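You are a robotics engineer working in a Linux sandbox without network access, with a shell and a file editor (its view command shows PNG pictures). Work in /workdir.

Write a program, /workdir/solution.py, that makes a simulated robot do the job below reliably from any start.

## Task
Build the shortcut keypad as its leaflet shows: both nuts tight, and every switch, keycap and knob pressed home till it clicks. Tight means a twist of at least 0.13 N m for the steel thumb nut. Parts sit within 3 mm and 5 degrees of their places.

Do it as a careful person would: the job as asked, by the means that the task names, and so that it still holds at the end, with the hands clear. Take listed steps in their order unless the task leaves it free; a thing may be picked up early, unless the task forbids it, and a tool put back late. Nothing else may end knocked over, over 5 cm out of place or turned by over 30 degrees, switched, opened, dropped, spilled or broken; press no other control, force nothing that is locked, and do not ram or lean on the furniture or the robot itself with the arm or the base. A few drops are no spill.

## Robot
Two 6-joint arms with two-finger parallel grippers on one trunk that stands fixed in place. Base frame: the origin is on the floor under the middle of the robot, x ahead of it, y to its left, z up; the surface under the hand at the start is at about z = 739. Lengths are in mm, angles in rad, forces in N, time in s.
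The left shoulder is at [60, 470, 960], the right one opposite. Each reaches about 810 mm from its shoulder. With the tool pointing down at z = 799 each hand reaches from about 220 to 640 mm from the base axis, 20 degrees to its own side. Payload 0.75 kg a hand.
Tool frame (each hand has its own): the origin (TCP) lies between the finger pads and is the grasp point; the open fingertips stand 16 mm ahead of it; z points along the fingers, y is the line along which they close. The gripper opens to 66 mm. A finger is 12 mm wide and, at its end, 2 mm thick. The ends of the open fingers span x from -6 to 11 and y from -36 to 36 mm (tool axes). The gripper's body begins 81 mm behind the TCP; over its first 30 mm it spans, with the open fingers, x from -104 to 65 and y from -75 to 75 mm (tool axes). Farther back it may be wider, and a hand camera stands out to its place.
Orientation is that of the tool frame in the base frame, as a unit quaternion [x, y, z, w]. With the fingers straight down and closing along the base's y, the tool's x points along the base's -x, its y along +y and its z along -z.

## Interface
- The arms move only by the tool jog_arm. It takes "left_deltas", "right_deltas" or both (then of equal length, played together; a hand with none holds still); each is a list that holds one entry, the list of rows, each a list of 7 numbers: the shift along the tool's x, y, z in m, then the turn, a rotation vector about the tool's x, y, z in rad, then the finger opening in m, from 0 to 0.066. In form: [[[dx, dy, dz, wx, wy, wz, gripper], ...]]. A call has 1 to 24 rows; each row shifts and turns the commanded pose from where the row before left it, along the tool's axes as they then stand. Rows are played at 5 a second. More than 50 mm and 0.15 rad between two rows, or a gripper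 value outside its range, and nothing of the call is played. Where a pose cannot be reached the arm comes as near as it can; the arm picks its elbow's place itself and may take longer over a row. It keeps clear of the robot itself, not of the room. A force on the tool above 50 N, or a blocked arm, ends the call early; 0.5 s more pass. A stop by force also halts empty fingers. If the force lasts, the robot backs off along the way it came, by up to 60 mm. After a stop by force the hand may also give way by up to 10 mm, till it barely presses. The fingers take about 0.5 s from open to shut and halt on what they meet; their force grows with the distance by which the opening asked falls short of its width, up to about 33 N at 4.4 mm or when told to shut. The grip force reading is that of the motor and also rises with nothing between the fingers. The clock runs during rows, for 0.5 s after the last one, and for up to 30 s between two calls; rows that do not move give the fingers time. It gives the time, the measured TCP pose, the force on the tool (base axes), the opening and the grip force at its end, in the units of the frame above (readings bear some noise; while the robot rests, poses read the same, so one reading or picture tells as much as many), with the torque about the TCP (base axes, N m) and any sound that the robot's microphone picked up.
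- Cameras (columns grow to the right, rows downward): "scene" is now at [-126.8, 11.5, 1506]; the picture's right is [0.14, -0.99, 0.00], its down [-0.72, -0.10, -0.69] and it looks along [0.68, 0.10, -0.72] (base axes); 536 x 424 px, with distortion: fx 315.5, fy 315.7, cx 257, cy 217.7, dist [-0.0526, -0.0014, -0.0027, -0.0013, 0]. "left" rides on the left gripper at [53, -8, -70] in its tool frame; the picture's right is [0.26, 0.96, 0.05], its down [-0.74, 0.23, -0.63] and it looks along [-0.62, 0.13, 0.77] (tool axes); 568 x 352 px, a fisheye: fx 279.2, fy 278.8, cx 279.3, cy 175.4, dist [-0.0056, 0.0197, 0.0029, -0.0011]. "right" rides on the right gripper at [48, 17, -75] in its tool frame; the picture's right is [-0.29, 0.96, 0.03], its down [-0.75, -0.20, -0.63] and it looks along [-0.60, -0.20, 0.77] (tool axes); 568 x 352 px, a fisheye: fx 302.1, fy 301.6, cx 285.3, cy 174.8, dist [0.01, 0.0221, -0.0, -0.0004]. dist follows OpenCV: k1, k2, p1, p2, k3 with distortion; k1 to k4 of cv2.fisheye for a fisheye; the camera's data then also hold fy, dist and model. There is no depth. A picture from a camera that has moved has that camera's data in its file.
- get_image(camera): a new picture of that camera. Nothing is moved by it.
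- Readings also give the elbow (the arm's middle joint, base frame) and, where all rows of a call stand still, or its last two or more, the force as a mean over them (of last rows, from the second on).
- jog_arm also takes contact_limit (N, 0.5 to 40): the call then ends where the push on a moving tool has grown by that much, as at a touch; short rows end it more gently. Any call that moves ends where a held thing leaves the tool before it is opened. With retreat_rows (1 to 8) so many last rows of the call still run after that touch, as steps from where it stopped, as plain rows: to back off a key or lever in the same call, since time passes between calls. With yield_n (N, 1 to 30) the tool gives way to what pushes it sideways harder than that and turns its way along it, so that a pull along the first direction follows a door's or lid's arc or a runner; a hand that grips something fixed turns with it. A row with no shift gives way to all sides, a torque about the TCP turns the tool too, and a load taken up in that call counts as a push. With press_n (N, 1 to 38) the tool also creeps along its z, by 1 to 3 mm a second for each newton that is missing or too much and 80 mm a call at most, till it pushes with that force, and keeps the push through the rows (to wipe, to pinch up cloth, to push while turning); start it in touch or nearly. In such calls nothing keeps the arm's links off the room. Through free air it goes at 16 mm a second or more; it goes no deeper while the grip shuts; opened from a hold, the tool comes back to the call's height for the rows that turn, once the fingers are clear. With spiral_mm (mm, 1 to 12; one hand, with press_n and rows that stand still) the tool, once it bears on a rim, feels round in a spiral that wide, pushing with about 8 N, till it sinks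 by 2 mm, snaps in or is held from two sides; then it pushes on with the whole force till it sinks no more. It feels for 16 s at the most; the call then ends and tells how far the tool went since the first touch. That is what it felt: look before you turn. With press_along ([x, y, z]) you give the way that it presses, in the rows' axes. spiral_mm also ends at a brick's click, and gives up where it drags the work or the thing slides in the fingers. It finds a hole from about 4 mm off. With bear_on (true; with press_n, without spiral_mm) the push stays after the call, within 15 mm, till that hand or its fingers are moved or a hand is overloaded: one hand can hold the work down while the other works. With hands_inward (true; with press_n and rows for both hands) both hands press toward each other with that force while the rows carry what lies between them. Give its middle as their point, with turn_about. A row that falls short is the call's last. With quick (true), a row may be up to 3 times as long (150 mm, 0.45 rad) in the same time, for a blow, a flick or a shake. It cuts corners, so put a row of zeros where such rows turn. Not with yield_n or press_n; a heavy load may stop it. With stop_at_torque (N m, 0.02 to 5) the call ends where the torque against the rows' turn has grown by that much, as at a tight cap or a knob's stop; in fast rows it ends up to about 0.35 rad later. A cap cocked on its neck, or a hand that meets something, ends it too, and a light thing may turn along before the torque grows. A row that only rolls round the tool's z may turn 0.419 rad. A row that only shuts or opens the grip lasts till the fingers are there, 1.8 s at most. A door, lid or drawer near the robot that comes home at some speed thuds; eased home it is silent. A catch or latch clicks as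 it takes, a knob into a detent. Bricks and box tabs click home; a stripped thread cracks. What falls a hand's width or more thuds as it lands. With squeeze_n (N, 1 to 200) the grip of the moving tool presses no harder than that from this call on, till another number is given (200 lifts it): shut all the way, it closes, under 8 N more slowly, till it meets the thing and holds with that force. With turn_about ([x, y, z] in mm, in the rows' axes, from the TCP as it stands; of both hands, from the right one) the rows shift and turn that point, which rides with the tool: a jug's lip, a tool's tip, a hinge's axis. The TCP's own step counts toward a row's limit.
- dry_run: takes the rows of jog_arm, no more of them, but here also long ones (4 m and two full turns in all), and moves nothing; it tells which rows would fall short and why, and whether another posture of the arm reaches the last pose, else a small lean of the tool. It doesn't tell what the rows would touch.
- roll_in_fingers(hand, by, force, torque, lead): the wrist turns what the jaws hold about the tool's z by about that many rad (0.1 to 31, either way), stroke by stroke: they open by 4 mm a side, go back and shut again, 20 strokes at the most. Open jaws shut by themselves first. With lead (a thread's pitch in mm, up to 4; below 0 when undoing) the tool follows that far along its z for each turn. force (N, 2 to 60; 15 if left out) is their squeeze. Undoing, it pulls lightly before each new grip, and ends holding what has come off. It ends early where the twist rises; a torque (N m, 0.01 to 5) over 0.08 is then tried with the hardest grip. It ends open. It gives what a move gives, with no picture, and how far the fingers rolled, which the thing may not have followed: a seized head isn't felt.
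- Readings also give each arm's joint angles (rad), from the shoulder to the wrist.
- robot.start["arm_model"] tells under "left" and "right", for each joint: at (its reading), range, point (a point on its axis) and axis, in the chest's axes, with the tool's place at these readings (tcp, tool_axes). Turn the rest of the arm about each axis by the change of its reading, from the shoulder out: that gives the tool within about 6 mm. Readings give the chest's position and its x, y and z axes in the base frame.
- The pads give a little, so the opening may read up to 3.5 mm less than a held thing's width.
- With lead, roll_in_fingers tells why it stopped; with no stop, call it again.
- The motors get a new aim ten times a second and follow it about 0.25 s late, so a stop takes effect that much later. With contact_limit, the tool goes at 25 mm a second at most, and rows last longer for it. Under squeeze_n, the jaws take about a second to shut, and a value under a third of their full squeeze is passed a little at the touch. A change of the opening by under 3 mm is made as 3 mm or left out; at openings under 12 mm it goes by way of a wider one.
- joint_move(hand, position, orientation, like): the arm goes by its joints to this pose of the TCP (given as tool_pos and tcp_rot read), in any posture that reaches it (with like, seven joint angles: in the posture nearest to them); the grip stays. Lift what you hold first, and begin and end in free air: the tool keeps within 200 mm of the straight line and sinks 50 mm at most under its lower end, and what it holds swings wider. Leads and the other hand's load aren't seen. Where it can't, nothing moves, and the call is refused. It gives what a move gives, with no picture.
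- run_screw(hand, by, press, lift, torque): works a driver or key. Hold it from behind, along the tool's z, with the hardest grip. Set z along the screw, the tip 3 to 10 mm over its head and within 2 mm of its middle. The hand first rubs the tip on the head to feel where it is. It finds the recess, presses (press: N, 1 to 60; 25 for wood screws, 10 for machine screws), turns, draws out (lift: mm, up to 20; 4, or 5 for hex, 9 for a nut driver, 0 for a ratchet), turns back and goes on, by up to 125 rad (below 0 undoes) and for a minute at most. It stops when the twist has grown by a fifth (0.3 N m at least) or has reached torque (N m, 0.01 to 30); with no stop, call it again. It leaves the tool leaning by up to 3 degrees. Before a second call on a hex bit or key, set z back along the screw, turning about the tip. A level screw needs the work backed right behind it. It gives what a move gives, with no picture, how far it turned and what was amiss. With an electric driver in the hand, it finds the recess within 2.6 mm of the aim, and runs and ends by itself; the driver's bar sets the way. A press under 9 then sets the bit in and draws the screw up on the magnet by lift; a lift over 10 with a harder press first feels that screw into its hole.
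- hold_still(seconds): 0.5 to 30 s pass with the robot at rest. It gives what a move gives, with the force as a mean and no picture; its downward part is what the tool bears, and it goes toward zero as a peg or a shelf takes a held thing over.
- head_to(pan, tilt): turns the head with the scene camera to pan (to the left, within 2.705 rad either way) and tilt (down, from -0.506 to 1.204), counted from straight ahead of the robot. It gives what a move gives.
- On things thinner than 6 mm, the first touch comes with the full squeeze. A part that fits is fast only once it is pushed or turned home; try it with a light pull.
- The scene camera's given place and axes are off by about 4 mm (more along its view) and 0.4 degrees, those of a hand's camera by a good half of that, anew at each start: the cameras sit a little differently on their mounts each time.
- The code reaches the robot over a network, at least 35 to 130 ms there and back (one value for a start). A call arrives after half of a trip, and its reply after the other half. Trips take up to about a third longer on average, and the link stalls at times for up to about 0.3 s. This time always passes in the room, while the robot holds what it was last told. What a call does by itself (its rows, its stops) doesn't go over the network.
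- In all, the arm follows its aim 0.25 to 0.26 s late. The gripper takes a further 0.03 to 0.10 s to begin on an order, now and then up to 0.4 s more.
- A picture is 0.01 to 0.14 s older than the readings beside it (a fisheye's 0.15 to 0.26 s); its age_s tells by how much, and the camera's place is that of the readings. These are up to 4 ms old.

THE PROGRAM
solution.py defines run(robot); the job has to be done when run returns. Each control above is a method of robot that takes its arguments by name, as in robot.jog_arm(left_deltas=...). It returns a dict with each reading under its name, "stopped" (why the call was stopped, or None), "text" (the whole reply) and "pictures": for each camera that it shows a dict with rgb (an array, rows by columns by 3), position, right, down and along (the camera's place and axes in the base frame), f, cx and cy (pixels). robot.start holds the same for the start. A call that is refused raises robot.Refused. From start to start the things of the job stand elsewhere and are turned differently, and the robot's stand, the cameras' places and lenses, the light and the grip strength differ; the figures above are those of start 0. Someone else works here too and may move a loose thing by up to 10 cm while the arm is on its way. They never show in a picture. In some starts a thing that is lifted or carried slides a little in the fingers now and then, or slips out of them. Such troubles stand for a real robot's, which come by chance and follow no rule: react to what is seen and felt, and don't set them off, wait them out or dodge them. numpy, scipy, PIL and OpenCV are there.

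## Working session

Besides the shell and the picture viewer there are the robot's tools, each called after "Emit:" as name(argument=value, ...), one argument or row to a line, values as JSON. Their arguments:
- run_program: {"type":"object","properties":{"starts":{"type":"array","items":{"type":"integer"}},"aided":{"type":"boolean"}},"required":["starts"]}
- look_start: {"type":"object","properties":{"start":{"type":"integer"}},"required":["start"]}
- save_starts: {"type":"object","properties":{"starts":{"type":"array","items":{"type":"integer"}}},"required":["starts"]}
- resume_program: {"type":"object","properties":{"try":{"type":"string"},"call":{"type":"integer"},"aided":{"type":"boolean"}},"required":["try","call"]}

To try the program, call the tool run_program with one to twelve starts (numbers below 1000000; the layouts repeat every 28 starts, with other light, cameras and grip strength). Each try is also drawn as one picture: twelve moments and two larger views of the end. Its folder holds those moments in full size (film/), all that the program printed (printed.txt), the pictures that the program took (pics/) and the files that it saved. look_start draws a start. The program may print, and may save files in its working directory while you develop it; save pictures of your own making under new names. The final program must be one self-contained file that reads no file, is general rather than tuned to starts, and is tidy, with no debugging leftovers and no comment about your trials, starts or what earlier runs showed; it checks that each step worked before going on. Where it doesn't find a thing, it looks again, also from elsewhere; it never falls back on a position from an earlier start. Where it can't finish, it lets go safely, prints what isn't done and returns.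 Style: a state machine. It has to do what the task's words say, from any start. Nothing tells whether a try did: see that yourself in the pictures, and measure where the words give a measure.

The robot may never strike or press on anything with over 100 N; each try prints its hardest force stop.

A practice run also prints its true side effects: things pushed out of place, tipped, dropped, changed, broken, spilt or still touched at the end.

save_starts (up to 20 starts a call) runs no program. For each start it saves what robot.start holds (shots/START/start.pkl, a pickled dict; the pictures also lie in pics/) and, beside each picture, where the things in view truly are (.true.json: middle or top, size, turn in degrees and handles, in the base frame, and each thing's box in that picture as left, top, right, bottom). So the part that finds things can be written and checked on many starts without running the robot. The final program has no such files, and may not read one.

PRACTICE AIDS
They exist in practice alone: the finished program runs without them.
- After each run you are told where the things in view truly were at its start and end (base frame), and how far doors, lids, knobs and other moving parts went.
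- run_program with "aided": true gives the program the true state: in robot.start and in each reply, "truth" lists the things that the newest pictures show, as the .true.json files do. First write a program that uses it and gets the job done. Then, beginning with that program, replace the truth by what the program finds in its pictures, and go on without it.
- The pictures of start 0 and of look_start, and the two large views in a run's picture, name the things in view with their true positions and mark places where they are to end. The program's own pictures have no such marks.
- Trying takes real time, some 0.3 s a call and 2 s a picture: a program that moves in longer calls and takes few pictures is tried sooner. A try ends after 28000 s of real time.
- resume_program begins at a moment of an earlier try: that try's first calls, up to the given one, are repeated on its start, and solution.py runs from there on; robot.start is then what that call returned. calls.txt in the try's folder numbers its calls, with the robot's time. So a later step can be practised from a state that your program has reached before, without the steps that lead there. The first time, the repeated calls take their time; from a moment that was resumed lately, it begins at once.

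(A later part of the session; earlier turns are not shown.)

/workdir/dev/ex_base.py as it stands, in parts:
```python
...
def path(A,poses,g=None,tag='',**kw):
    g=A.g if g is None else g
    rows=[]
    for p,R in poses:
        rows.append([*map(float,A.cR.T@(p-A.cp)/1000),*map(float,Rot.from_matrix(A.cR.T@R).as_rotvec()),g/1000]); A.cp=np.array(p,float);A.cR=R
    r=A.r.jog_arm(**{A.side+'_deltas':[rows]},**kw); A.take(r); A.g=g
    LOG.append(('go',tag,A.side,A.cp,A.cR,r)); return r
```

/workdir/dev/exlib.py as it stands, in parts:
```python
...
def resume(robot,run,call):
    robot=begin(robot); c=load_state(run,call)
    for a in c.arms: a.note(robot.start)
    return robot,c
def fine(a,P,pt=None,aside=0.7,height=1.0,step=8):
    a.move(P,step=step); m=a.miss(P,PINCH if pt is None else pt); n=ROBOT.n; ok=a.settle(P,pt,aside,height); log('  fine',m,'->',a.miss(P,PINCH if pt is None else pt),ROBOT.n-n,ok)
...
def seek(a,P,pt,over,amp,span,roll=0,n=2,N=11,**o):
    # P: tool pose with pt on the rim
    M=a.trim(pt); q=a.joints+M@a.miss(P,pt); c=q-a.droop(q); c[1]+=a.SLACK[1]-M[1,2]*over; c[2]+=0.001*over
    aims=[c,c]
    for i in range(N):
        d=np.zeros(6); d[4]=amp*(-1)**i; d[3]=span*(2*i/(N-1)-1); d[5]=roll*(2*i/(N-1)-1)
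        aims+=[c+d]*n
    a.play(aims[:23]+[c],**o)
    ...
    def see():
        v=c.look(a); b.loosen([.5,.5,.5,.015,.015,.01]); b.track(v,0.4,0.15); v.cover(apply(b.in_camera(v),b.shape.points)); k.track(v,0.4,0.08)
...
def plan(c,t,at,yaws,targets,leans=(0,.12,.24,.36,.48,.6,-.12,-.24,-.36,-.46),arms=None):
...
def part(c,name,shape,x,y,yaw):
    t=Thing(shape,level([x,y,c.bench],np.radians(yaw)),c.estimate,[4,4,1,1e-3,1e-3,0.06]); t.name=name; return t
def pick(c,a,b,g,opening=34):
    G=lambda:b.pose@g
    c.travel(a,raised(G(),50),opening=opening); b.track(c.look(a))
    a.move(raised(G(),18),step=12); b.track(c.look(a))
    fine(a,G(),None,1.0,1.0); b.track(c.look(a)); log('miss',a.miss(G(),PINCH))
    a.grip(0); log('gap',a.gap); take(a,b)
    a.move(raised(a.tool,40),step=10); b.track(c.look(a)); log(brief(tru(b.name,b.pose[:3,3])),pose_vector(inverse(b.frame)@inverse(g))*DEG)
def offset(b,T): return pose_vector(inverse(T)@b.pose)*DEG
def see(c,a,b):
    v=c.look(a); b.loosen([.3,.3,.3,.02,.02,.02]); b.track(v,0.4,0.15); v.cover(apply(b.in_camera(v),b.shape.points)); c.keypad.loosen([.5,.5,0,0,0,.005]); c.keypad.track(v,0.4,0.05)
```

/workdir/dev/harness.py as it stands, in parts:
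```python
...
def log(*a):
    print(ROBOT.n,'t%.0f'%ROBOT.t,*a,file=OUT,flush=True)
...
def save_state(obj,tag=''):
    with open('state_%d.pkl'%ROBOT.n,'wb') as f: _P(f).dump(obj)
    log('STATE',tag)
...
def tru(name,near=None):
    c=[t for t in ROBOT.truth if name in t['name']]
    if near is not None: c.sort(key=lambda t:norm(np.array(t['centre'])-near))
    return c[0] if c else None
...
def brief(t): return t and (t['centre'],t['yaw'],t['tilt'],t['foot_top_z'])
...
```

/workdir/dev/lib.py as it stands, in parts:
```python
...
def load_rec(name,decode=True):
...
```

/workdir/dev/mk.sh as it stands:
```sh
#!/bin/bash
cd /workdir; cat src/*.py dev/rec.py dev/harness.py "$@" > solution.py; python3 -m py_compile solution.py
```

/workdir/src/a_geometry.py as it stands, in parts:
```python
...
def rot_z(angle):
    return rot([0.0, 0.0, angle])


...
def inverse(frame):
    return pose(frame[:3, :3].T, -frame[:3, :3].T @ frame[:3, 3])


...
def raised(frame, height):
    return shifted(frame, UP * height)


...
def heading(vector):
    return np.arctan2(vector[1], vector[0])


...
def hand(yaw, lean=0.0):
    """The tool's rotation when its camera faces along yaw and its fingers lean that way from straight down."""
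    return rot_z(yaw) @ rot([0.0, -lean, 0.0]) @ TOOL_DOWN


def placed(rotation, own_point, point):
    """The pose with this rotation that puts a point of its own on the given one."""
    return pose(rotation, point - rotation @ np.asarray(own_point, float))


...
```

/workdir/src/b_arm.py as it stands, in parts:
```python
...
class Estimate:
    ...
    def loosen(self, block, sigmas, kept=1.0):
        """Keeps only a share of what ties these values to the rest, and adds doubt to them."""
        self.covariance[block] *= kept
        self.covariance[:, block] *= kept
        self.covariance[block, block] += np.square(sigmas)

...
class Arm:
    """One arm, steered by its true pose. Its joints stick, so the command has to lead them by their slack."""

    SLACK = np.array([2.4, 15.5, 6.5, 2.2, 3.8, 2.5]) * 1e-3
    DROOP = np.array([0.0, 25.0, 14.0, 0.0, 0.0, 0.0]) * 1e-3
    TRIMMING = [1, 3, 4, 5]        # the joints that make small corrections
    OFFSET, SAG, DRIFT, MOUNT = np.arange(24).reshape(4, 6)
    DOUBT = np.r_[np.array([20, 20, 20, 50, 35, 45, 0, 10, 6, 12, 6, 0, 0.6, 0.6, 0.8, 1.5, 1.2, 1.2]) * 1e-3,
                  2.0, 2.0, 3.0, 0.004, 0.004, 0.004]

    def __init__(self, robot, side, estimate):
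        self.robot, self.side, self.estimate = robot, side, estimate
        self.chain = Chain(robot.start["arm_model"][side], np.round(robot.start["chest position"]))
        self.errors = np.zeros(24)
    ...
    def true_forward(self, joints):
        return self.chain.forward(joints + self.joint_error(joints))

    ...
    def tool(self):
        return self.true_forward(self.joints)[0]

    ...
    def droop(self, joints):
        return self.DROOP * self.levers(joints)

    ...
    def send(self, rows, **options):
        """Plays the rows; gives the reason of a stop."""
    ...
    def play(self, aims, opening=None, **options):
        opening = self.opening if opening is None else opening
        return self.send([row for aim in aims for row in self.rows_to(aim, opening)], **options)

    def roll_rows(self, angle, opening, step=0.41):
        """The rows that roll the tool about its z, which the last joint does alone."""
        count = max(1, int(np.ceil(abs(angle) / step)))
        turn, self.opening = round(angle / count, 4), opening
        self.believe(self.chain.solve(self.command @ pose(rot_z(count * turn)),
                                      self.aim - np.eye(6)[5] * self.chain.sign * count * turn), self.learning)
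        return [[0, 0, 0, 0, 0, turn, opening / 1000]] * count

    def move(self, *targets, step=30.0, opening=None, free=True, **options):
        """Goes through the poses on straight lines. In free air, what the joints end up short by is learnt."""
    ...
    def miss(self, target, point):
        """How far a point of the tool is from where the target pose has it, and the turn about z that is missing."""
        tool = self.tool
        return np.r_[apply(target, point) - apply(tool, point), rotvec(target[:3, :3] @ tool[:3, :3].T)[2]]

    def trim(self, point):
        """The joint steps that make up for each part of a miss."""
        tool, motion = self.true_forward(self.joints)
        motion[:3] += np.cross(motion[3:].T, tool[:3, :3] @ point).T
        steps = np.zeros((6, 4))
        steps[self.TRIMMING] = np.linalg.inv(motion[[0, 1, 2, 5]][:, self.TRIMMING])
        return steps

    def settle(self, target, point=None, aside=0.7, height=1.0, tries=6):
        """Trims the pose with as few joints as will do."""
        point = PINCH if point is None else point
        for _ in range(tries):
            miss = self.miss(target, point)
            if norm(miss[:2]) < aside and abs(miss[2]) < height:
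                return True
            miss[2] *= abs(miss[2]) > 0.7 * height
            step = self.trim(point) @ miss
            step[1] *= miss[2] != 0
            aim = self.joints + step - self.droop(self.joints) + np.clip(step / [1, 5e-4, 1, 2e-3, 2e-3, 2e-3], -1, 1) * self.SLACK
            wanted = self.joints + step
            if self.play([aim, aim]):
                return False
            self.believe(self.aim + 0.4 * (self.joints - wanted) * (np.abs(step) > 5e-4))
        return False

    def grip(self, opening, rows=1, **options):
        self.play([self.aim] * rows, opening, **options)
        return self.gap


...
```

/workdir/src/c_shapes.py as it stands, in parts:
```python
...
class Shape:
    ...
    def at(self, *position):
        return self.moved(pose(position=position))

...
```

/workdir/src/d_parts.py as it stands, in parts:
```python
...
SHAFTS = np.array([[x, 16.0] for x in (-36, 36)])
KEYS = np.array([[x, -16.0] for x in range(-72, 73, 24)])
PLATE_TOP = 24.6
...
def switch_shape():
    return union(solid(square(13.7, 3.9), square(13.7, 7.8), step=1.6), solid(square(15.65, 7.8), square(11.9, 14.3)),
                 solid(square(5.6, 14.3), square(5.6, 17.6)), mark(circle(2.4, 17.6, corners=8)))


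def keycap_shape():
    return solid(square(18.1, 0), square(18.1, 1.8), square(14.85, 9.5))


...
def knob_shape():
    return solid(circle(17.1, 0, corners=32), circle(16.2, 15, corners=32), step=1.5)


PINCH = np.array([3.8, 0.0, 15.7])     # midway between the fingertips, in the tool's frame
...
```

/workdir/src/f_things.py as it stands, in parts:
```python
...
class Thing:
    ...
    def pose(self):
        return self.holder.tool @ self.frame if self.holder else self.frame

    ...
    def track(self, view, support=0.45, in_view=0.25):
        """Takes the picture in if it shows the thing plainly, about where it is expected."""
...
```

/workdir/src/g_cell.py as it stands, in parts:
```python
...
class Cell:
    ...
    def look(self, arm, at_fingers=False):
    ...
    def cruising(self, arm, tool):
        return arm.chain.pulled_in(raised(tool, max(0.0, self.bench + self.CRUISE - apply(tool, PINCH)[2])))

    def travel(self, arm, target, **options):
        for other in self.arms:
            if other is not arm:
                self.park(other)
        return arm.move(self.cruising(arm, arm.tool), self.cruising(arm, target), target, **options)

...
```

```bash
cd /workdir && cat > dev/ex10.py <<'EOF'
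def twist(a): return -a.read_pose[:3,2]@a.reply[a.side+'_torque']
def run(robot):
    robot,c=resume(robot,'027_start23',199)
    k=c.keypad; a=c.arms[0]; b=[o for o in c.estimate.owners if getattr(o,'name','')=='nut'][0]
    def rep(*s): log(*s,'twist %.2f lag %.1f q %.3f'%(twist(a),1e3*(a.aim[5]-a.joints[5]),a.joints[5]),a.gap,brief(tru('nut',a.tool[:3,3]))[:3],brief(tru('base'))[:3])
    a.send(a.roll_rows(5,0)); c.look(a); rep()
    for j in range(3):
      a.send(a.roll_rows(0,24)+a.roll_rows(-5,24)+a.roll_rows(0,24)*2+a.roll_rows(0,0)); c.look(a); rep(); save_state(c,'stroke')
      for i in range(10):
        a.send(a.roll_rows(0.5,0,0.1)+a.roll_rows(0,0)*2); c.look(a); rep()
        if twist(a)>0.25 or abs(tru('base')['yaw']+96)>8: return
EOF
dev/mk.sh dev/exlib.py dev/ex10.py
```

```text
(no output)
```

Emit:
resume_program(
  try="027_start23",
  call=199,
  aided=true,
)

```text
start 23: the program ran to its end; ended at 365 s after 10 calls; force stops 0; side effects: kp nut is still touched; picture: runs/028_start23/film.png
truly, at the start (base frame, mm): keypad base middle [439.0, 34.0, 740.0], turned -96.0 degrees; keypad circuit board middle [286.0, 196.0, 745.0], turned -91.0 degrees; switch plate middle [274.0, -90.0, 738.0], turned 86.0 degrees; steel thumb nut middle [465.0, -176.0, 730.0], turned 103.0 degrees; steel thumb nut middle [337.0, 6.0, 730.0], turned -118.0 degrees; orange key switch middle [344.0, 145.0, 734.0], turned -85.0 degrees; yellow key switch middle [565.0, 349.0, 734.0], turned -6.0 degrees; green key switch middle [507.0, -1.0, 734.0], turned 175.0 degrees; red key switch middle [518.0, 255.0, 734.0], turned -116.0 degrees; blue key switch middle [467.0, 182.0, 734.0], turned -90.0 degrees; white key switch middle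 [530.0, 328.0, 734.0], turned -31.0 degrees; pink keycap middle [394.0, -108.0, 730.0], turned 105.0 degrees; orange keycap middle [597.0, -216.0, 730.0], turned -142.0 degrees; yellow keycap middle [352.0, -275.0, 730.0], turned 172.0 degrees; green keycap middle [552.0, -283.0, 730.0], turned -28.0 degrees; red keycap middle [373.0, 38.0, 730.0], turned -64.0 degrees
truly, at the end (base frame, mm): keypad base middle [411.0, 37.0, 740.0], turned -113.0 degrees; keypad circuit board middle [411.0, 37.0, 753.0], turned -113.0 degrees; switch plate middle [411.0, 37.0, 747.0], turned -113.0 degrees; steel thumb nut middle [460.0, 120.0, 754.0], turned -86.0 degrees; pink key switch middle [520.0, 59.0, 734.0], turned 24.0 degrees; orange key switch middle [344.0, 145.0, 734.0], turned -85.0 degrees; green key switch middle [507.0, -1.0, 734.0], turned 175.0 degrees; red key switch middle [518.0, 255.0, 734.0], turned -116.0 degrees; pink keycap middle [394.0, -108.0, 730.0], turned 105.0 degrees; yellow keycap middle [352.0, -275.0, 730.0], turned 172.0 degrees; red keycap middle [365.0, 42.0, 730.0], turned -54.0 degrees; blue keycap middle [232.0, 90.0, 730.0], turned 92.0 degrees; black knob middle [339.0, -27.0, 733.0], turned 119.0 degrees; switch rack middle [405.0, 287.0, 728.0], turned -99.0 degrees; keypad leaflet middle [649.0, 78.0, 866.0], turned -90.0 degrees; board rest middle [284.0, 193.0, 730.0], turned -89.0 degrees
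```

```bash
cd /workdir && cat runs/028_*/out.txt; tail -5 runs/028_*/printed.txt
```

```text
201 t354 twist -0.00 lag -4.2 q -2.474 13.7 ([459.0, 121.0, 755.0], 1.0, 1) ([437.0, 27.0, 740.0], -96.0, 1)
203 t359 twist 0.00 lag 5.0 q 2.516 13.7 ([459.0, 121.0, 754.0], 0.0, 0) ([437.0, 27.0, 740.0], -96.0, 0)
203 t359 STATE stroke
205 t361 twist 0.04 lag 1.6 q 2.020 13.7 ([459.0, 121.0, 754.0], -29.0, 0) ([437.0, 27.0, 740.0], -97.0, 0)
207 t363 twist 0.12 lag -9.8 q 1.531 13.7 ([460.0, 121.0, 754.0], -57.0, 0) ([437.0, 27.0, 740.0], -97.0, 0)
209 t365 twist 0.13 lag -7.5 q 1.029 13.7 ([460.0, 120.0, 754.0], -86.0, 0) ([411.0, 37.0, 740.0], -113.0, 0)
```

```bash
cd /workdir && python3 - <<'EOF'
s=open('src/b_arm.py').read()
s=s.replace('''    TRIMMING = [1''','''    STIFFNESS = np.array([43, 265, 227, 78, 37, 10.4]) * 1e3       # N mm a radian
    TRIMMING = [1''')
s=s.replace('''    def grip(self''','''    def bearing_down(self, target, point, force):
        """The aim with which a point of the tool, at its place in the target pose, pushes straight down."""
        joints = self.joints + self.trim(point) @ self.miss(target, point)
        torques = -self.motion(point)[2] * force
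        return joints - self.droop(joints) + torques / self.STIFFNESS + np.clip(torques / 200, -1, 1) * self.SLACK

    def grip(self''')
old=s[s.index("    def trim(self"):s.index("    def settle(self")]
s=s.replace(old,'''    def motion(self, point):
        """The Jacobian of a point of the tool."""
        tool, motion = self.true_forward(self.joints)
        motion[:3] += np.cross(motion[3:].T, tool[:3, :3] @ point).T
        return motion

    def trim(self, point):
        """The joint steps that make up for each part of a miss."""
        steps = np.zeros((6, 4))
        steps[self.TRIMMING] = np.linalg.inv(self.motion(point)[[0, 1, 2, 5]][:, self.TRIMMING])
        return steps

''')
open('src/b_arm.py','w').write(s)
EOF
cat > dev/ex10.py <<'EOF'
def twist(a): return -a.read_pose[:3,2]@a.reply[a.side+'_torque']
def run(robot):
    robot,c=resume(robot,'028_start23',203)
    k=c.keypad; a,o=c.arms
    def rep(*s): log(*s,'twist %.2f lag %.1f q %.3f'%(twist(a),1e3*(a.aim[5]-a.joints[5]),a.joints[5]),a.gap,brief(tru('nut',a.tool[:3,3]))[:3],brief(tru('base'))[:3])
    p=k.at(75,8,PLATE_TOP)[:3,3]; P=placed(hand(heading(p-o.chain.shoulder),0.4),PINCH,p)
    o.move(c.cruising(o,P),raised(P,6),opening=0); o.settle(raised(P,4),aside=1.5,height=2)
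    for f in (3,6,12):
        o.play([o.bearing_down(P,PINCH,f)]*2); log(f,o.miss(P,PINCH),o.force)
    save_state(c,'held')
    a.send(a.roll_rows(0.6,0)); c.look(a); rep()
    for i in range(14):
        a.send(a.roll_rows(0.15,0,0.1)+a.roll_rows(0,0)*2); c.look(a); rep()
EOF
dev/mk.sh dev/exlib.py dev/ex10.py
```

```text
(no output)
```

Emit:
resume_program(
  try="028_start23",
  call=203,
  aided=true,
)

```text
start 23: the program ran to its end; ended at 391 s after 36 calls; force stops 0; side effects: kp plate is still touched; kp nut is still touched; picture: runs/029_start23/film.png
truly, at the start (base frame, mm): keypad base middle [439.0, 34.0, 740.0], turned -96.0 degrees; keypad circuit board middle [286.0, 196.0, 745.0], turned -91.0 degrees; switch plate middle [274.0, -90.0, 738.0], turned 86.0 degrees; steel thumb nut middle [465.0, -176.0, 730.0], turned 103.0 degrees; steel thumb nut middle [337.0, 6.0, 730.0], turned -118.0 degrees; orange key switch middle [344.0, 145.0, 734.0], turned -85.0 degrees; yellow key switch middle [565.0, 349.0, 734.0], turned -6.0 degrees; green key switch middle [507.0, -1.0, 734.0], turned 175.0 degrees; red key switch middle [518.0, 255.0, 734.0], turned -116.0 degrees; blue key switch middle [467.0, 182.0, 734.0], turned -90.0 degrees; white key switch middle [530.0, 328.0, 734.0], turned -31.0 degrees; pink keycap middle [394.0, -108.0, 730.0], turned 105.0 degrees; orange keycap middle [597.0, -216.0, 730.0], turned -142.0 degrees; yellow keycap middle [352.0, -275.0, 730.0], turned 172.0 degrees; green keycap middle [552.0, -283.0, 730.0], turned -28.0 degrees; red keycap middle [373.0, 38.0, 730.0], turned -64.0 degrees
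truly, at the end (base frame, mm): keypad base middle [440.0, 26.0, 740.0], turned -99.0 degrees; keypad circuit board middle [440.0, 25.0, 754.0], turned -99.0 degrees; switch plate middle [440.0, 26.0, 747.0], turned -99.0 degrees; steel thumb nut middle [465.0, -176.0, 730.0], turned 103.0 degrees; steel thumb nut middle [466.0, 119.0, 755.0], turned -100.0 degrees; pink key switch middle [520.0, 59.0, 734.0], turned 24.0 degrees; orange key switch middle [344.0, 145.0, 734.0], turned -85.0 degrees; red key switch middle [518.0, 255.0, 734.0], turned -116.0 degrees; blue key switch middle [467.0, 182.0, 734.0], turned -90.0 degrees; pink keycap middle [394.0, -108.0, 730.0], turned 105.0 degrees; orange keycap middle [597.0, -216.0, 730.0], turned -142.0 degrees; yellow keycap middle [352.0, -275.0, 730.0], turned 172.0 degrees; red keycap middle [373.0, 38.0, 730.0], turned -64.0 degrees; blue keycap middle [232.0, 90.0, 730.0], turned 92.0 degrees; black knob middle [364.0, -38.0, 733.0], turned 119.0 degrees; black knob middle [503.0, 172.0, 733.0], turned -58.0 degrees
```

```bash
cd /workdir && cat runs/029_*/out.txt; tail -5 runs/029_*/printed.txt
```

```text
207 t367 3 [ 0.23 -0.27 -4.36  0.  ] [0.  0.  9.8]
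208 t368 6 [ 0.38 -0.3  -4.17  0.  ] [-1.3 -3.6 10.8]
209 t369 12 [ 0.42 -0.11 -4.12  0.  ] [ 2.3  4.3 15. ]
209 t369 STATE held
211 t370 twist 0.01 lag -4.5 q 1.926 13.7 ([458.0, 121.0, 754.0], -35.0, 0) ([437.0, 27.0, 740.0], -96.0, 0)
213 t371 twist 0.08 lag -3.5 q 1.775 13.7 ([459.0, 121.0, 754.0], -44.0, 0) ([437.0, 27.0, 740.0], -96.0, 0)
215 t373 twist 0.11 lag -1.1 q 1.622 13.7 ([459.0, 121.0, 754.0], -52.0, 0) ([437.0, 27.0, 740.0], -96.0, 0)
217 t374 twist 0.25 lag -10.6 q 1.482 13.7 ([459.0, 121.0, 754.0], -60.0, 0) ([437.0, 27.0, 740.0], -96.0, 0)
219 t376 twist 0.21 lag -10.9 q 1.332 13.7 ([459.0, 121.0, 754.0], -69.0, 0) ([437.0, 27.0, 740.0], -97.0, 0)
221 t377 twist 0.36 lag -14.1 q 1.185 13.7 ([459.0, 121.0, 754.0], -77.0, 0) ([437.0, 27.0, 740.0], -97.0, 0)
223 t379 twist 0.29 lag -16.6 q 1.038 13.7 ([460.0, 121.0, 754.0], -85.0, 0) ([437.0, 27.0, 740.0], -97.0, 0)
225 t380 twist 0.42 lag -26.4 q 0.898 13.7 ([460.0, 121.0, 754.0], -93.0, 0) ([437.0, 27.0, 740.0], -97.0, 0)
227 t382 twist 0.36 lag -26.3 q 0.747 13.9 ([460.0, 121.0, 755.0], -97.0, 0) ([437.0, 27.0, 740.0], -97.0, 0)
229 t383 twist 0.17 lag -10.5 q 0.582 13.9 ([462.0, 120.0, 755.0], -98.0, 0) ([438.0, 26.0, 740.0], -97.0, 0)
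231 t385 twist 0.26 lag -13.4 q 0.435 13.3 ([463.0, 120.0, 755.0], -98.0, 0) ([439.0, 26.0, 740.0], -98.0, 0)
233 t386 twist 0.27 lag -14.2 q 0.286 13.3 ([464.0, 119.0, 755.0], -99.0, 0) ([440.0, 26.0, 740.0], -98.0, 0)
235 t388 twist 0.16 lag -4.7 q 0.126 12.2 ([465.0, 119.0, 755.0], -99.0, 0) ([440.0, 26.0, 740.0], -98.0, 0)
237 t389 twist 0.14 lag -6.1 q -0.022 11.5 ([466.0, 119.0, 755.0], -99.0, 0) ([440.0, 26.0, 740.0], -99.0, 0)
239 t390 twist 0.03 lag -0.6 q -0.178 10.3 ([466.0, 119.0, 755.0], -100.0, 0) ([440.0, 26.0, 740.0], -99.0, 0)
```

```bash
cd /workdir
cat > dev/ex11.py <<'EOF'
def twist(a): return -a.read_pose[:3,2]@a.reply[a.side+'_torque']
def run(robot):
    robot,c=resume(robot,'029_start23',209)
    k=c.keypad; a,o=c.arms
    def rep(*s): log(*s,'twist %.2f lag %.1f q %.3f'%(twist(a),1e3*(a.aim[5]-a.joints[5]),a.joints[5]),a.gap,brief(tru('nut',a.tool[:3,3]))[:3],brief(tru('base'))[:3])
    a.send(a.roll_rows(4,0,0.2),stop_at_torque=0.1); c.look(a); rep()
    a.grip(30); a.move(raised(a.tool,40),step=10); o.move(raised(o.tool,40),step=10)
    k.loosen([2,2,0,0,0,.02]); k.track(c.look(a))
    b=part(c,'orange key switch',switch_shape(),344,145,-85)
    a,g,i=plan(c,b,(0,0,9.3),np.arange(4)*np.pi/2,[k.at(*KEYS[1],25)@pose(rot_z(j*np.pi/2)) for j in range(4)])
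    pick(c,a,b,g); save_state(c,'switch held')
    T=lambda h:k.at(*KEYS[1],PLATE_TOP-7.8+h)@pose(rot_z(i*np.pi/2))
    S=lambda h:T(h)@inverse(b.frame)
    def rep(*s): see(c,a,b); log(*s,offset(b,T(0)),brief(tru(b.name)),brief(tru('base'))[:2],a.force)
    c.travel(a,S(20)); rep()
    fine(a,S(8),b.frame[:3,3]); rep(); save_state(c,'switch over')
    for j in range(3):
        seek(a,S(4),b.frame[:3,3],2+0.5*j,0.008,0.008*(-1)**j); rep('seek',j); save_state(c,'seek')
        if offset(b,T(0))[2]<3: break
    for f in (5,10,15,20,26):
        a.play([a.bearing_down(S(1),b.frame[:3,3],f)]*2); rep('press',f)
EOF
dev/mk.sh dev/exlib.py dev/ex11.py
```

```text
(no output)
```

Emit:
resume_program(
  try="029_start23",
  call=209,
  aided=true,
)

```text
start 23: the program ran to its end; ended at 415 s after 39 calls; force stops 0; side effects: kp switch orange is still touched; picture: runs/030_start23/film.png
truly, at the start (base frame, mm): keypad base middle [439.0, 34.0, 740.0], turned -96.0 degrees; keypad circuit board middle [286.0, 196.0, 745.0], turned -91.0 degrees; switch plate middle [274.0, -90.0, 738.0], turned 86.0 degrees; steel thumb nut middle [465.0, -176.0, 730.0], turned 103.0 degrees; steel thumb nut middle [337.0, 6.0, 730.0], turned -118.0 degrees; orange key switch middle [344.0, 145.0, 734.0], turned -85.0 degrees; yellow key switch middle [565.0, 349.0, 734.0], turned -6.0 degrees; green key switch middle [507.0, -1.0, 734.0], turned 175.0 degrees; red key switch middle [518.0, 255.0, 734.0], turned -116.0 degrees; blue key switch middle [467.0, 182.0, 734.0], turned -90.0 degrees; white key switch middle [530.0, 328.0, 734.0], turned -31.0 degrees; pink keycap middle [394.0, -108.0, 730.0], turned 105.0 degrees; orange keycap middle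 [597.0, -216.0, 730.0], turned -142.0 degrees; yellow keycap middle [352.0, -275.0, 730.0], turned 172.0 degrees; green keycap middle [552.0, -283.0, 730.0], turned -28.0 degrees; red keycap middle [373.0, 38.0, 730.0], turned -64.0 degrees
truly, at the end (base frame, mm): keypad base middle [436.0, 29.0, 740.0], turned -96.0 degrees; keypad circuit board middle [436.0, 28.0, 753.0], turned -96.0 degrees; switch plate middle [436.0, 28.0, 747.0], turned -96.0 degrees; steel thumb nut middle [465.0, -176.0, 730.0], turned 103.0 degrees; pink key switch middle [520.0, 59.0, 734.0], turned 24.0 degrees; orange key switch middle [425.0, 76.0, 751.0], turned 174.0 degrees; green key switch middle [507.0, -1.0, 734.0], turned 175.0 degrees; blue key switch middle [467.0, 182.0, 734.0], turned -90.0 degrees; white key switch middle [530.0, 328.0, 734.0], turned -31.0 degrees; pink keycap middle [394.0, -108.0, 730.0], turned 105.0 degrees; orange keycap middle [597.0, -216.0, 730.0], turned -142.0 degrees; yellow keycap middle [352.0, -275.0, 730.0], turned 172.0 degrees; green keycap middle [552.0, -283.0, 730.0], turned -28.0 degrees; red keycap middle [373.0, 38.0, 730.0], turned -64.0 degrees; blue keycap middle [232.0, 90.0, 730.0], turned 92.0 degrees; white keycap middle [517.0, 104.0, 730.0], turned 66.0 degrees
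```

```bash
cd /workdir && cat runs/030_*/out.txt | grep -v "   fit base"; tail -5 runs/030_*/printed.txt;  python3 dev/show.py '030_*' 5 1.4 284,225,110 215-400
```

```text
210 t371    >> stopped in row 6 (left hand): the torque grew by the amount asked; the commanded pose is now the measured one
211 t371 twist -0.10 lag -0.7 q 1.601 13.7 ([459.0, 121.0, 754.0], -54.0, 0) ([437.0, 27.0, 740.0], -96.0, 0)
215 t376 plan [(np.float64(0.01435794385651711), 'left', np.float64(3.141592653589793), 0, 3), (np.float64(0.01435794385651711), 'left', np.float64(4.71238898038469), 0, 2)]
218 t384    fit orange key switch s0.67 v1.00 m2.5 [-5.83 -8.81  0.09 -0.03  0.02  0.4 ]
220 t386    fit orange key switch s0.67 v1.00 m1.7 [-0.03 -0.49 -0.43  0.01  0.04  0.41]
222 t388   fine [-0.47  1.35 -1.53  0.  ] -> [ 0.21 -0.14 -0.32 -0.  ] 1 True
223 t388    fit orange key switch s0.65 v1.00 m1.1 [ 0.01 -0.18  0.21  0.01 -0.    0.16]
223 t388 miss [ 0.27 -0.08 -0.21  0.  ]
224 t389 gap 12.6
226 t391    fit orange key switch s0.68 v0.64 m0.9 [ 0.06 -0.16 -0.4  -0.43 -1.31  0.2 ]
226 t391 ([343.0, 145.0, 772.0], -85.0, 0, [763.0, 780.0]) [-0.23  0.2   0.49  0.33  1.37 -0.3 ]
226 t391 STATE switch held
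228 t396    fit orange key switch s0.58 v0.64 m0.6 [ 0.17  0.03 -0.05  0.35 -0.38 -0.01]
228 t396 [ 1.33 -0.56 19.87  0.29 -0.54 -0.26] ([426.0, 75.0, 771.0], 173.0, 1, [762.0, 780.0]) ([437.0, 27.0, 740.0], -96.0) [-3.7  4.1  2.5]
235 t404   fine [-1.53  2.2  -1.49 -0.  ] -> [-0.3  -0.79 -0.15 -0.  ] 6 False
236 t404    fit orange key switch s0.60 v0.64 m0.6 [ 0.16 -0.04 -0.1  -0.16 -0.63 -0.1 ]
236 t404 [-0.4  -0.88  7.67 -0.42 -0.53  0.03] ([427.0, 75.0, 759.0], 174.0, 2, [750.0, 768.0]) ([437.0, 27.0, 740.0], -96.0) [-3.7  4.2  1.7]
236 t404 STATE switch over
238 t409    fit orange key switch s0.60 v0.64 m0.6 [-0.07  0.02 -0.24  0.12 -0.39  0.26]
238 t409 seek 0 [ 0.49 -0.53  1.46 -0.29 -1.53  0.23] ([426.0, 75.0, 753.0], 174.0, 1, [744.0, 762.0]) ([436.0, 28.0, 740.0], -96.0) [-7.2  7.   2.2]
238 t409 STATE seek
240 t410    fit orange key switch s0.59 v0.64 m0.5 [-0.14  0.07 -0.2   0.28 -0.02  0.06]
240 t410 press 5 [-0.   -0.08  0.29  0.06 -1.49  0.26] ([426.0, 75.0, 752.0], 174.0, 1, [743.0, 761.0]) ([436.0, 28.0, 740.0], -96.0) [ 6.  -5.1  9. ]
242 t411    fit orange key switch s0.58 v0.64 m0.4 [-0.15 -0.04 -0.17 -0.08  0.22 -0.05]
242 t411 press 10 [-0.07 -0.09  0.    0.06 -1.39 -0.29] ([426.0, 75.0, 752.0], 173.0, 1, [743.0, 761.0]) ([436.0, 28.0, 740.0], -96.0) [ 4.8 -4.5 12.6]
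244 t412    fit orange key switch s0.60 v0.64 m0.3 [-0.06 -0.   -0.14 -0.07 -0.03  0.03]
244 t412 press 15 [-0.02 -0.23 -0.32 -0.03 -1.53  0.08] ([425.0, 75.0, 752.0], 174.0, 1, [743.0, 761.0]) ([436.0, 28.0, 740.0], -96.0) [-1.9  1.8 14.9]
246 t414    fit orange key switch s0.61 v0.64 m0.3 [-0.08 -0.03 -0.08 -0.1   0.16 -0.26]
246 t414 press 20 [-0.14 -0.21 -0.64 -0.02 -1.49  0.02] ([425.0, 75.0, 752.0], 174.0, 1, [743.0, 761.0]) ([436.0, 28.0, 740.0], -96.0) [ 8.  -7.3 19.7]
247 t415    >> heard: snap
248 t415    fit orange key switch s0.59 v0.64 m0.6 [-0.22 -0.03 -0.17  0.19  0.24 -0.16]
248 t415 press 26 [-0.45 -0.22 -1.64  0.29 -1.31 -0.11] ([425.0, 76.0, 751.0], 174.0, 1, [742.0, 760.0]) ([436.0, 29.0, 740.0], -96.0) [ 8.5 -7.4 21.5]
[215, 218, 220, 223, 226, 228, 236, 238, 240, 242, 244, 246, 248]
```

View /workdir/tmp/m.png

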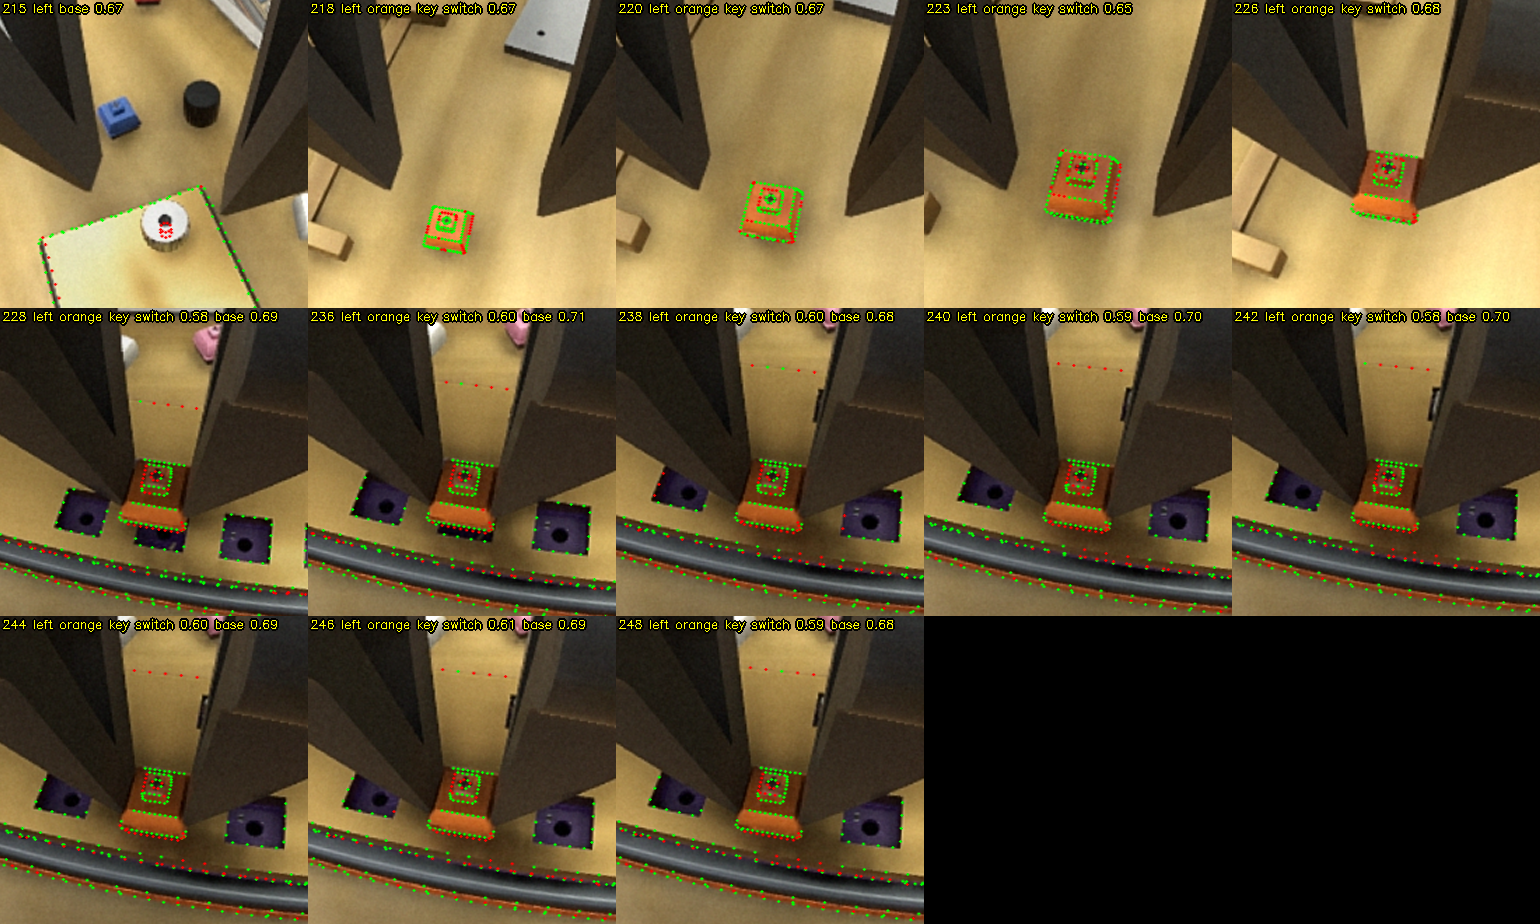

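```bash
cd /workdir && python3 - <<'EOF'
import sys; sys.path.insert(0,'dev')
from lib import *
for n,kw,r in load_rec('030_*',False):
    if isinstance(r,dict) and r.get('n') in (247,210): print({k:v for k,v in r.items() if not k.startswith(('left_','right_','chest','text','truth'))})
EOF
cat > dev/ex11.py <<'EOF'
def fit_in(c,b,gz,xy,over,rim,leans,n=3,yaws=4):
    k=c.keypad
    a,g,i=plan(c,b,(0,0,gz),np.arange(4)*np.pi/2,[k.at(*xy,over)@pose(rot_z(j*np.pi/2)) for j in range(4)],leans)
    pick(c,a,b,g); save_state(c,b.name+' held')
    T=lambda h:k.at(*xy,h)@pose(rot_z(i*np.pi/2))
    S=lambda h:T(h)@inverse(b.frame)
    def rep(*s): see(c,a,b); log(*s,offset(b,T(0)),brief(tru(b.name,T(0)[:3,3])),brief(tru('base'))[:2],a.force,a.gap)
    c.travel(a,S(over+12)); rep()
    fine(a,S(over),b.frame[:3,3],0.9); rep(); save_state(c,'over')
    for j in range(n):
        seek(a,S(rim),b.frame[:3,3],2+1.5*j,0.008,0.008*(-1)**j); rep('seek',j)
    for f in (5,10,15,20,25,30):
        a.play([a.bearing_down(a.tool,b.frame[:3,3],f)]*2); h='heard' in a.reply['text']; rep('press',f)
        if h: break
    a.play([a.bearing_down(a.tool,b.frame[:3,3],0)]*2)
    a.grip(a.gap+5); a.move(raised(a.tool,40),step=10); k.loosen([2,2,0,0,0,.02]); k.track(c.look(a)); log(brief(tru(b.name,T(0)[:3,3]))); save_state(c,'done')
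def run(robot):
    robot,c=resume(robot,'030_start23',238)
    k=c.keypad; a,o=c.arms
    a.play([a.bearing_down(a.tool,PINCH,f) for f in (5,10,15,20,25,28,28,28,14,0,0)]); a.grip(a.gap+6); a.move(raised(a.tool,40),step=10)
    k.loosen([2,2,0,0,0,.02]); k.track(c.look(a)); log(brief(tru('orange key sw')))
    fit_in(c,part(c,'red keycap',keycap_shape(),373,38,-64),4,KEYS[1],37,33,(0,),2)
    fit_in(c,part(c,'knob',knob_shape(),503,172,-64),8,SHAFTS[0],42,38,(0,),2)
    fit_in(c,part(c,'blue key switch',switch_shape(),467,182,-90),10,KEYS[5],25,21,(0.6,),1)
EOF
dev/mk.sh dev/exlib.py dev/ex11.py
```

```text
{'stopped': 'stopped in row 6 (left hand): the torque grew by the amount asked; the commanded pose is now the measured one', 't': 371.1, "left joints allow a turn about the tool's z of": [4.538, -1.396], 'head pan, tilt': [-0.14, 1.031], 'stopped in row 6 (left hand)': 'the torque grew by the amount asked; the commanded pose is now the measured one', 'pictures': {}, 'n': 210}
{'stopped': None, 't': 414.7, "left joints allow a turn about the tool's z of": [3.665, -2.269], 'head pan, tilt': [-0.14, 1.031], 'heard': 'snap', 'pictures': {}, 'n': 247}
```

Emit:
resume_program(
  try="030_start23",
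  call=238,
  aided=true,
)

```text
start 23: the program ran to its end; ended at 534 s after 109 calls; force stops 0; side effects: none; picture: runs/031_start23/film.png
truly, at the start (base frame, mm): keypad base middle [439.0, 34.0, 740.0], turned -96.0 degrees; keypad circuit board middle [286.0, 196.0, 745.0], turned -91.0 degrees; switch plate middle [274.0, -90.0, 738.0], turned 86.0 degrees; steel thumb nut middle [465.0, -176.0, 730.0], turned 103.0 degrees; steel thumb nut middle [337.0, 6.0, 730.0], turned -118.0 degrees; orange key switch middle [344.0, 145.0, 734.0], turned -85.0 degrees; yellow key switch middle [565.0, 349.0, 734.0], turned -6.0 degrees; green key switch middle [507.0, -1.0, 734.0], turned 175.0 degrees; red key switch middle [518.0, 255.0, 734.0], turned -116.0 degrees; blue key switch middle [467.0, 182.0, 734.0], turned -90.0 degrees; white key switch middle [530.0, 328.0, 734.0], turned -31.0 degrees; pink keycap middle [394.0, -108.0, 730.0], turned 105.0 degrees; orange keycap middle [597.0, -216.0, 730.0], turned -142.0 degrees; yellow keycap middle [352.0, -275.0, 730.0], turned 172.0 degrees; green keycap middle [552.0, -283.0, 730.0], turned -28.0 degrees; red keycap middle [373.0, 38.0, 730.0], turned -64.0 degrees
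truly, at the end (base frame, mm): keypad base middle [431.0, 35.0, 740.0], turned -95.0 degrees; keypad circuit board middle [431.0, 34.0, 753.0], turned -95.0 degrees; switch plate middle [431.0, 34.0, 747.0], turned -95.0 degrees; steel thumb nut middle [465.0, -176.0, 730.0], turned 103.0 degrees; pink key switch middle [520.0, 59.0, 734.0], turned 24.0 degrees; green key switch middle [507.0, -1.0, 734.0], turned 175.0 degrees; blue key switch middle [412.0, -10.0, 752.0], turned -94.0 degrees; pink keycap middle [394.0, -108.0, 730.0], turned 105.0 degrees; orange keycap middle [597.0, -216.0, 730.0], turned -142.0 degrees; yellow keycap middle [352.0, -275.0, 730.0], turned 172.0 degrees; green keycap middle [552.0, -283.0, 730.0], turned -28.0 degrees; red keycap middle [420.0, 81.0, 761.0], turned -5.0 degrees; blue keycap middle [232.0, 90.0, 730.0], turned 92.0 degrees; white keycap middle [517.0, 104.0, 730.0], turned 66.0 degrees; black knob middle [364.0, -38.0, 733.0], turned 119.0 degrees; black knob middle [449.0, 67.0, 760.0], turned -6.0 degrees
```

```bash
cd /workdir && cat runs/031_*/out.txt | grep -v "   fit "; tail -5 runs/031_*/printed.txt;  python3 dev/show.py '031_*' 8 1.0 284,225,100 215-400
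```

```text
239 t412    >> heard: snap
242 t415 ([424.0, 76.0, 751.0], 174.0, 0, [742.0, 760.0])
242 t415 plan [(np.float64(0.014534163157745894), 'left', np.float64(0.0), 0, 1), (np.float64(0.014534163157745894), 'left', np.float64(1.5707963267948966), 0, 0)]
249 t424   fine [-0.63  1.22 -1.6   0.  ] -> [ 0.56 -0.58  0.99  0.  ] 2 True
250 t424 miss [ 0.16 -0.11  1.27  0.  ]
251 t425 gap 16.7
253 t427 ([373.0, 41.0, 763.0], -63.0, 1, [758.0, 768.0]) [ 0.21 -0.   -1.99 -0.41 -1.07 -0.09]
253 t427 STATE red keycap held
255 t431 [ 2.19 -0.71 49.5  -0.15 -0.42  0.09] ([427.0, 75.0, 779.0], -6.0, 2, [774.0, 784.0]) ([435.0, 29.0, 740.0], -96.0) [ 1.8 -3.2  3.3] 16.7
260 t437   fine [-0.19  1.31 -1.45 -0.  ] -> [-0.42  0.34  0.47 -0.  ] 4 True
261 t437 [ 0.82 -0.44 34.7   0.24 -0.05  0.38] ([426.0, 76.0, 764.0], -6.0, 2, [759.0, 769.0]) ([435.0, 29.0, 740.0], -96.0) [ 5.3 -4.8  1.6] 16.7
261 t437 STATE over
263 t442 seek 0 [-0.57  0.14 31.13  0.81  0.65  0.51] ([425.0, 76.0, 761.0], -6.0, 1, [756.0, 766.0]) ([436.0, 29.0, 740.0], -96.0) [ 4.5 -4.8  6.9] 16.7
265 t448 seek 1 [-0.48  0.39 30.88  1.49  0.67 -0.18] ([425.0, 76.0, 761.0], -7.0, 1, [756.0, 766.0]) ([435.0, 29.0, 740.0], -96.0) [-3.9  3.1 10.7] 16.7
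267 t449 press 5 [-0.54  0.24 30.82  1.88  0.84 -0.2 ] ([424.0, 76.0, 761.0], -7.0, 1, [756.0, 766.0]) ([435.0, 29.0, 740.0], -96.0) [ 0.2 -0.7 10.1] 16.7
269 t450 press 10 [-0.62  0.36 30.73  2.04  0.99  0.36] ([424.0, 76.0, 761.0], -7.0, 1, [756.0, 766.0]) ([435.0, 29.0, 740.0], -96.0) [  9.6 -10.   15.4] 16.7
271 t451 press 15 [-0.73  0.42 30.75  2.28  1.23  0.8 ] ([424.0, 76.0, 761.0], -7.0, 1, [756.0, 766.0]) ([435.0, 29.0, 740.0], -96.0) [ 4.5 -4.7 19.9] 16.7
273 t452 press 20 [-0.76  0.37 30.69  2.52  1.21  0.84] ([424.0, 76.0, 761.0], -7.0, 1, [756.0, 766.0]) ([435.0, 29.0, 740.0], -96.0) [ 8.1 -9.4 22.5] 16.7
275 t453 press 25 [-0.74  0.42 30.52  2.48  0.84  0.84] ([424.0, 76.0, 761.0], -7.0, 1, [756.0, 766.0]) ([435.0, 29.0, 740.0], -96.0) [ 12.2 -12.9  27.3] 16.7
277 t454 press 30 [-0.61  0.36 30.22  2.59  0.66  0.86] ([424.0, 76.0, 761.0], -7.0, 1, [756.0, 766.0]) ([435.0, 29.0, 740.0], -96.0) [  8.1 -10.   30.6] 16.7
281 t459 ([424.0, 76.0, 761.0], -7.0, 0, [756.0, 765.0])
281 t459 STATE done
281 t459 plan [(np.float64(0.015481125774697516), 'left', np.float64(0.0), 0, 1), (np.float64(0.015481125774697516), 'left', np.float64(1.5707963267948966), 0, 0)]
286 t466   fine [-0.26 -0.44 -0.21 -0.  ] -> [-0.26 -0.44 -0.21 -0.  ] 0 True
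287 t466 miss [-0.41 -0.42 -0.49  0.  ]
288 t467 gap 15.1
290 t469 ([364.0, -38.0, 733.0], 119.0, 0, [725.0, 740.0]) [-0.7  -0.18  0.63 -0.47  2.35 -0.81]
290 t469 STATE knob held
292 t472 [ 0.35 -0.77 54.03  0.11 -0.48  0.09] None ([435.0, 29.0, 740.0], -96.0) [ 4.1 -3.   2.8] 14.8
299 t480   fine [-0.36  1.04 -2.63  0.  ] -> [0.46 0.12 1.77 0.  ] 6 False
300 t480 [-1.03 -0.09 38.2   0.35 -0.48  0.02] None ([435.0, 29.0, 740.0], -96.0) [ 8.1 -7.7 -3.4] 14.8
300 t480 STATE over
302 t485 seek 0 [-0.01 -0.01 37.41  0.43 -0.21 -0.01] None ([435.0, 30.0, 740.0], -96.0) [-11.6  10.2   0.7] 14.8
304 t491 seek 1 [ 0.28  0.27 33.21  0.64 -0.56 -0.22] None ([434.0, 32.0, 740.0], -95.0) [-2.   2.7  1.3] 14.8
306 t492 press 5 [ 0.02  0.1  29.35  0.49  0.22 -0.83] None ([433.0, 33.0, 740.0], -95.0) [-1.   0.6  1.6] 14.8
307 t493    >> heard: snap
308 t493 press 10 [ 0.26 -0.05 26.22  0.46 -1.26 -1.07] None ([432.0, 34.0, 740.0], -94.0) [ 11.8 -11.4  13. ] 14.8
312 t497 None
312 t497 STATE done
312 t497 plan [(np.float64(0.6169835326775567), 'left', np.float64(0.0), 0.6, 0), (np.float64(0.6169835326775568), 'left', np.float64(1.5707963267948966), 0.6, 3)]
318 t506   fine [-0.98  0.6  -1.16  0.  ] -> [-0.12 -0.94 -0.5   0.  ] 1 True
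319 t506 miss [-0.64 -0.69 -0.88 -0.  ]
320 t508 gap 13.9
322 t510 ([467.0, 183.0, 771.0], -92.0, 1, [762.0, 779.0]) [-0.24 -0.1   0.62 -0.7   0.54  0.08]
322 t510 STATE blue key switch held
324 t513 [-1.06  0.26 38.33  0.32 -0.46  0.47] ([414.0, -11.0, 772.0], -96.0, 1, [764.0, 781.0]) ([432.0, 34.0, 740.0], -94.0) [-6.5  6.9  4. ] 13.9
328 t517   fine [-2.93  2.42 -4.85  0.  ] -> [ 0.02 -0.19  0.18 -0.  ] 3 True
329 t517 [ 0.01  0.23 24.08 -0.06  0.46  0.68] ([413.0, -12.0, 758.0], -96.0, 1, [749.0, 767.0]) ([432.0, 34.0, 740.0], -94.0) [-6.3  5.6  2.4] 13.9
329 t517 STATE over
331 t523 seek 0 [ 2.18  0.12 21.07  0.81 -0.71 -0.14] ([413.0, -14.0, 755.0], -97.0, 3, [746.0, 764.0]) ([432.0, 34.0, 740.0], -94.0) [-2.9  1.1  5.1] 13.9
333 t524 press 5 [ 2.24  0.15 20.82  1.25 -0.97 -0.58] ([413.0, -14.0, 755.0], -97.0, 3, [746.0, 764.0]) ([432.0, 34.0, 740.0], -94.0) [ 0.9 -0.7  7.2] 13.9
335 t525 press 10 [ 2.03  0.16 20.99  1.23 -1.37 -0.4 ] ([413.0, -14.0, 755.0], -97.0, 4, [746.0, 764.0]) ([432.0, 34.0, 740.0], -94.0) [ 6.3 -6.2 10.3] 13.9
337 t526 press 15 [ 0.71 -0.1  19.54  0.61 -1.59 -0.01] ([413.0, -13.0, 754.0], -96.0, 13, [744.0, 765.0]) ([432.0, 34.0, 740.0], -94.0) [ 9.3 -8.5 12.7] 13.9
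339 t527 press 20 [-0.31 -0.06 18.    0.52 -2.98  0.29] ([412.0, -11.0, 754.0], -96.0, 17, [743.0, 764.0]) ([432.0, 34.0, 740.0], -95.0) [ 11.2 -10.4  17.3] 13.9
341 t528 press 25 [-0.53 -0.13 17.7   0.56 -3.3   0.77] ([412.0, -11.0, 754.0], -96.0, 18, [743.0, 764.0]) ([431.0, 35.0, 740.0], -95.0) [ 14.5 -14.7  20.9] 13.9
343 t530 press 30 [-0.54 -0.01 17.27  0.34 -2.8   0.15] ([412.0, -10.0, 753.0], -96.0, 21, [743.0, 764.0]) ([431.0, 35.0, 740.0], -95.0) [ 14.4 -14.8  26.9] 13.9
347 t534 ([412.0, -10.0, 752.0], -94.0, 0, [743.0, 761.0])
347 t534 STATE done
[242, 244, 246, 250, 253, 255, 261, 263, 265, 267, 269, 271, 273, 275, 277, 281, 283, 285, 287, 290, 292, 300, 302, 304, 306, 308, 312, 314, 316, 319, 322, 324, 329, 331, 333, 335, 337, 339, 341, 343, 347]
```

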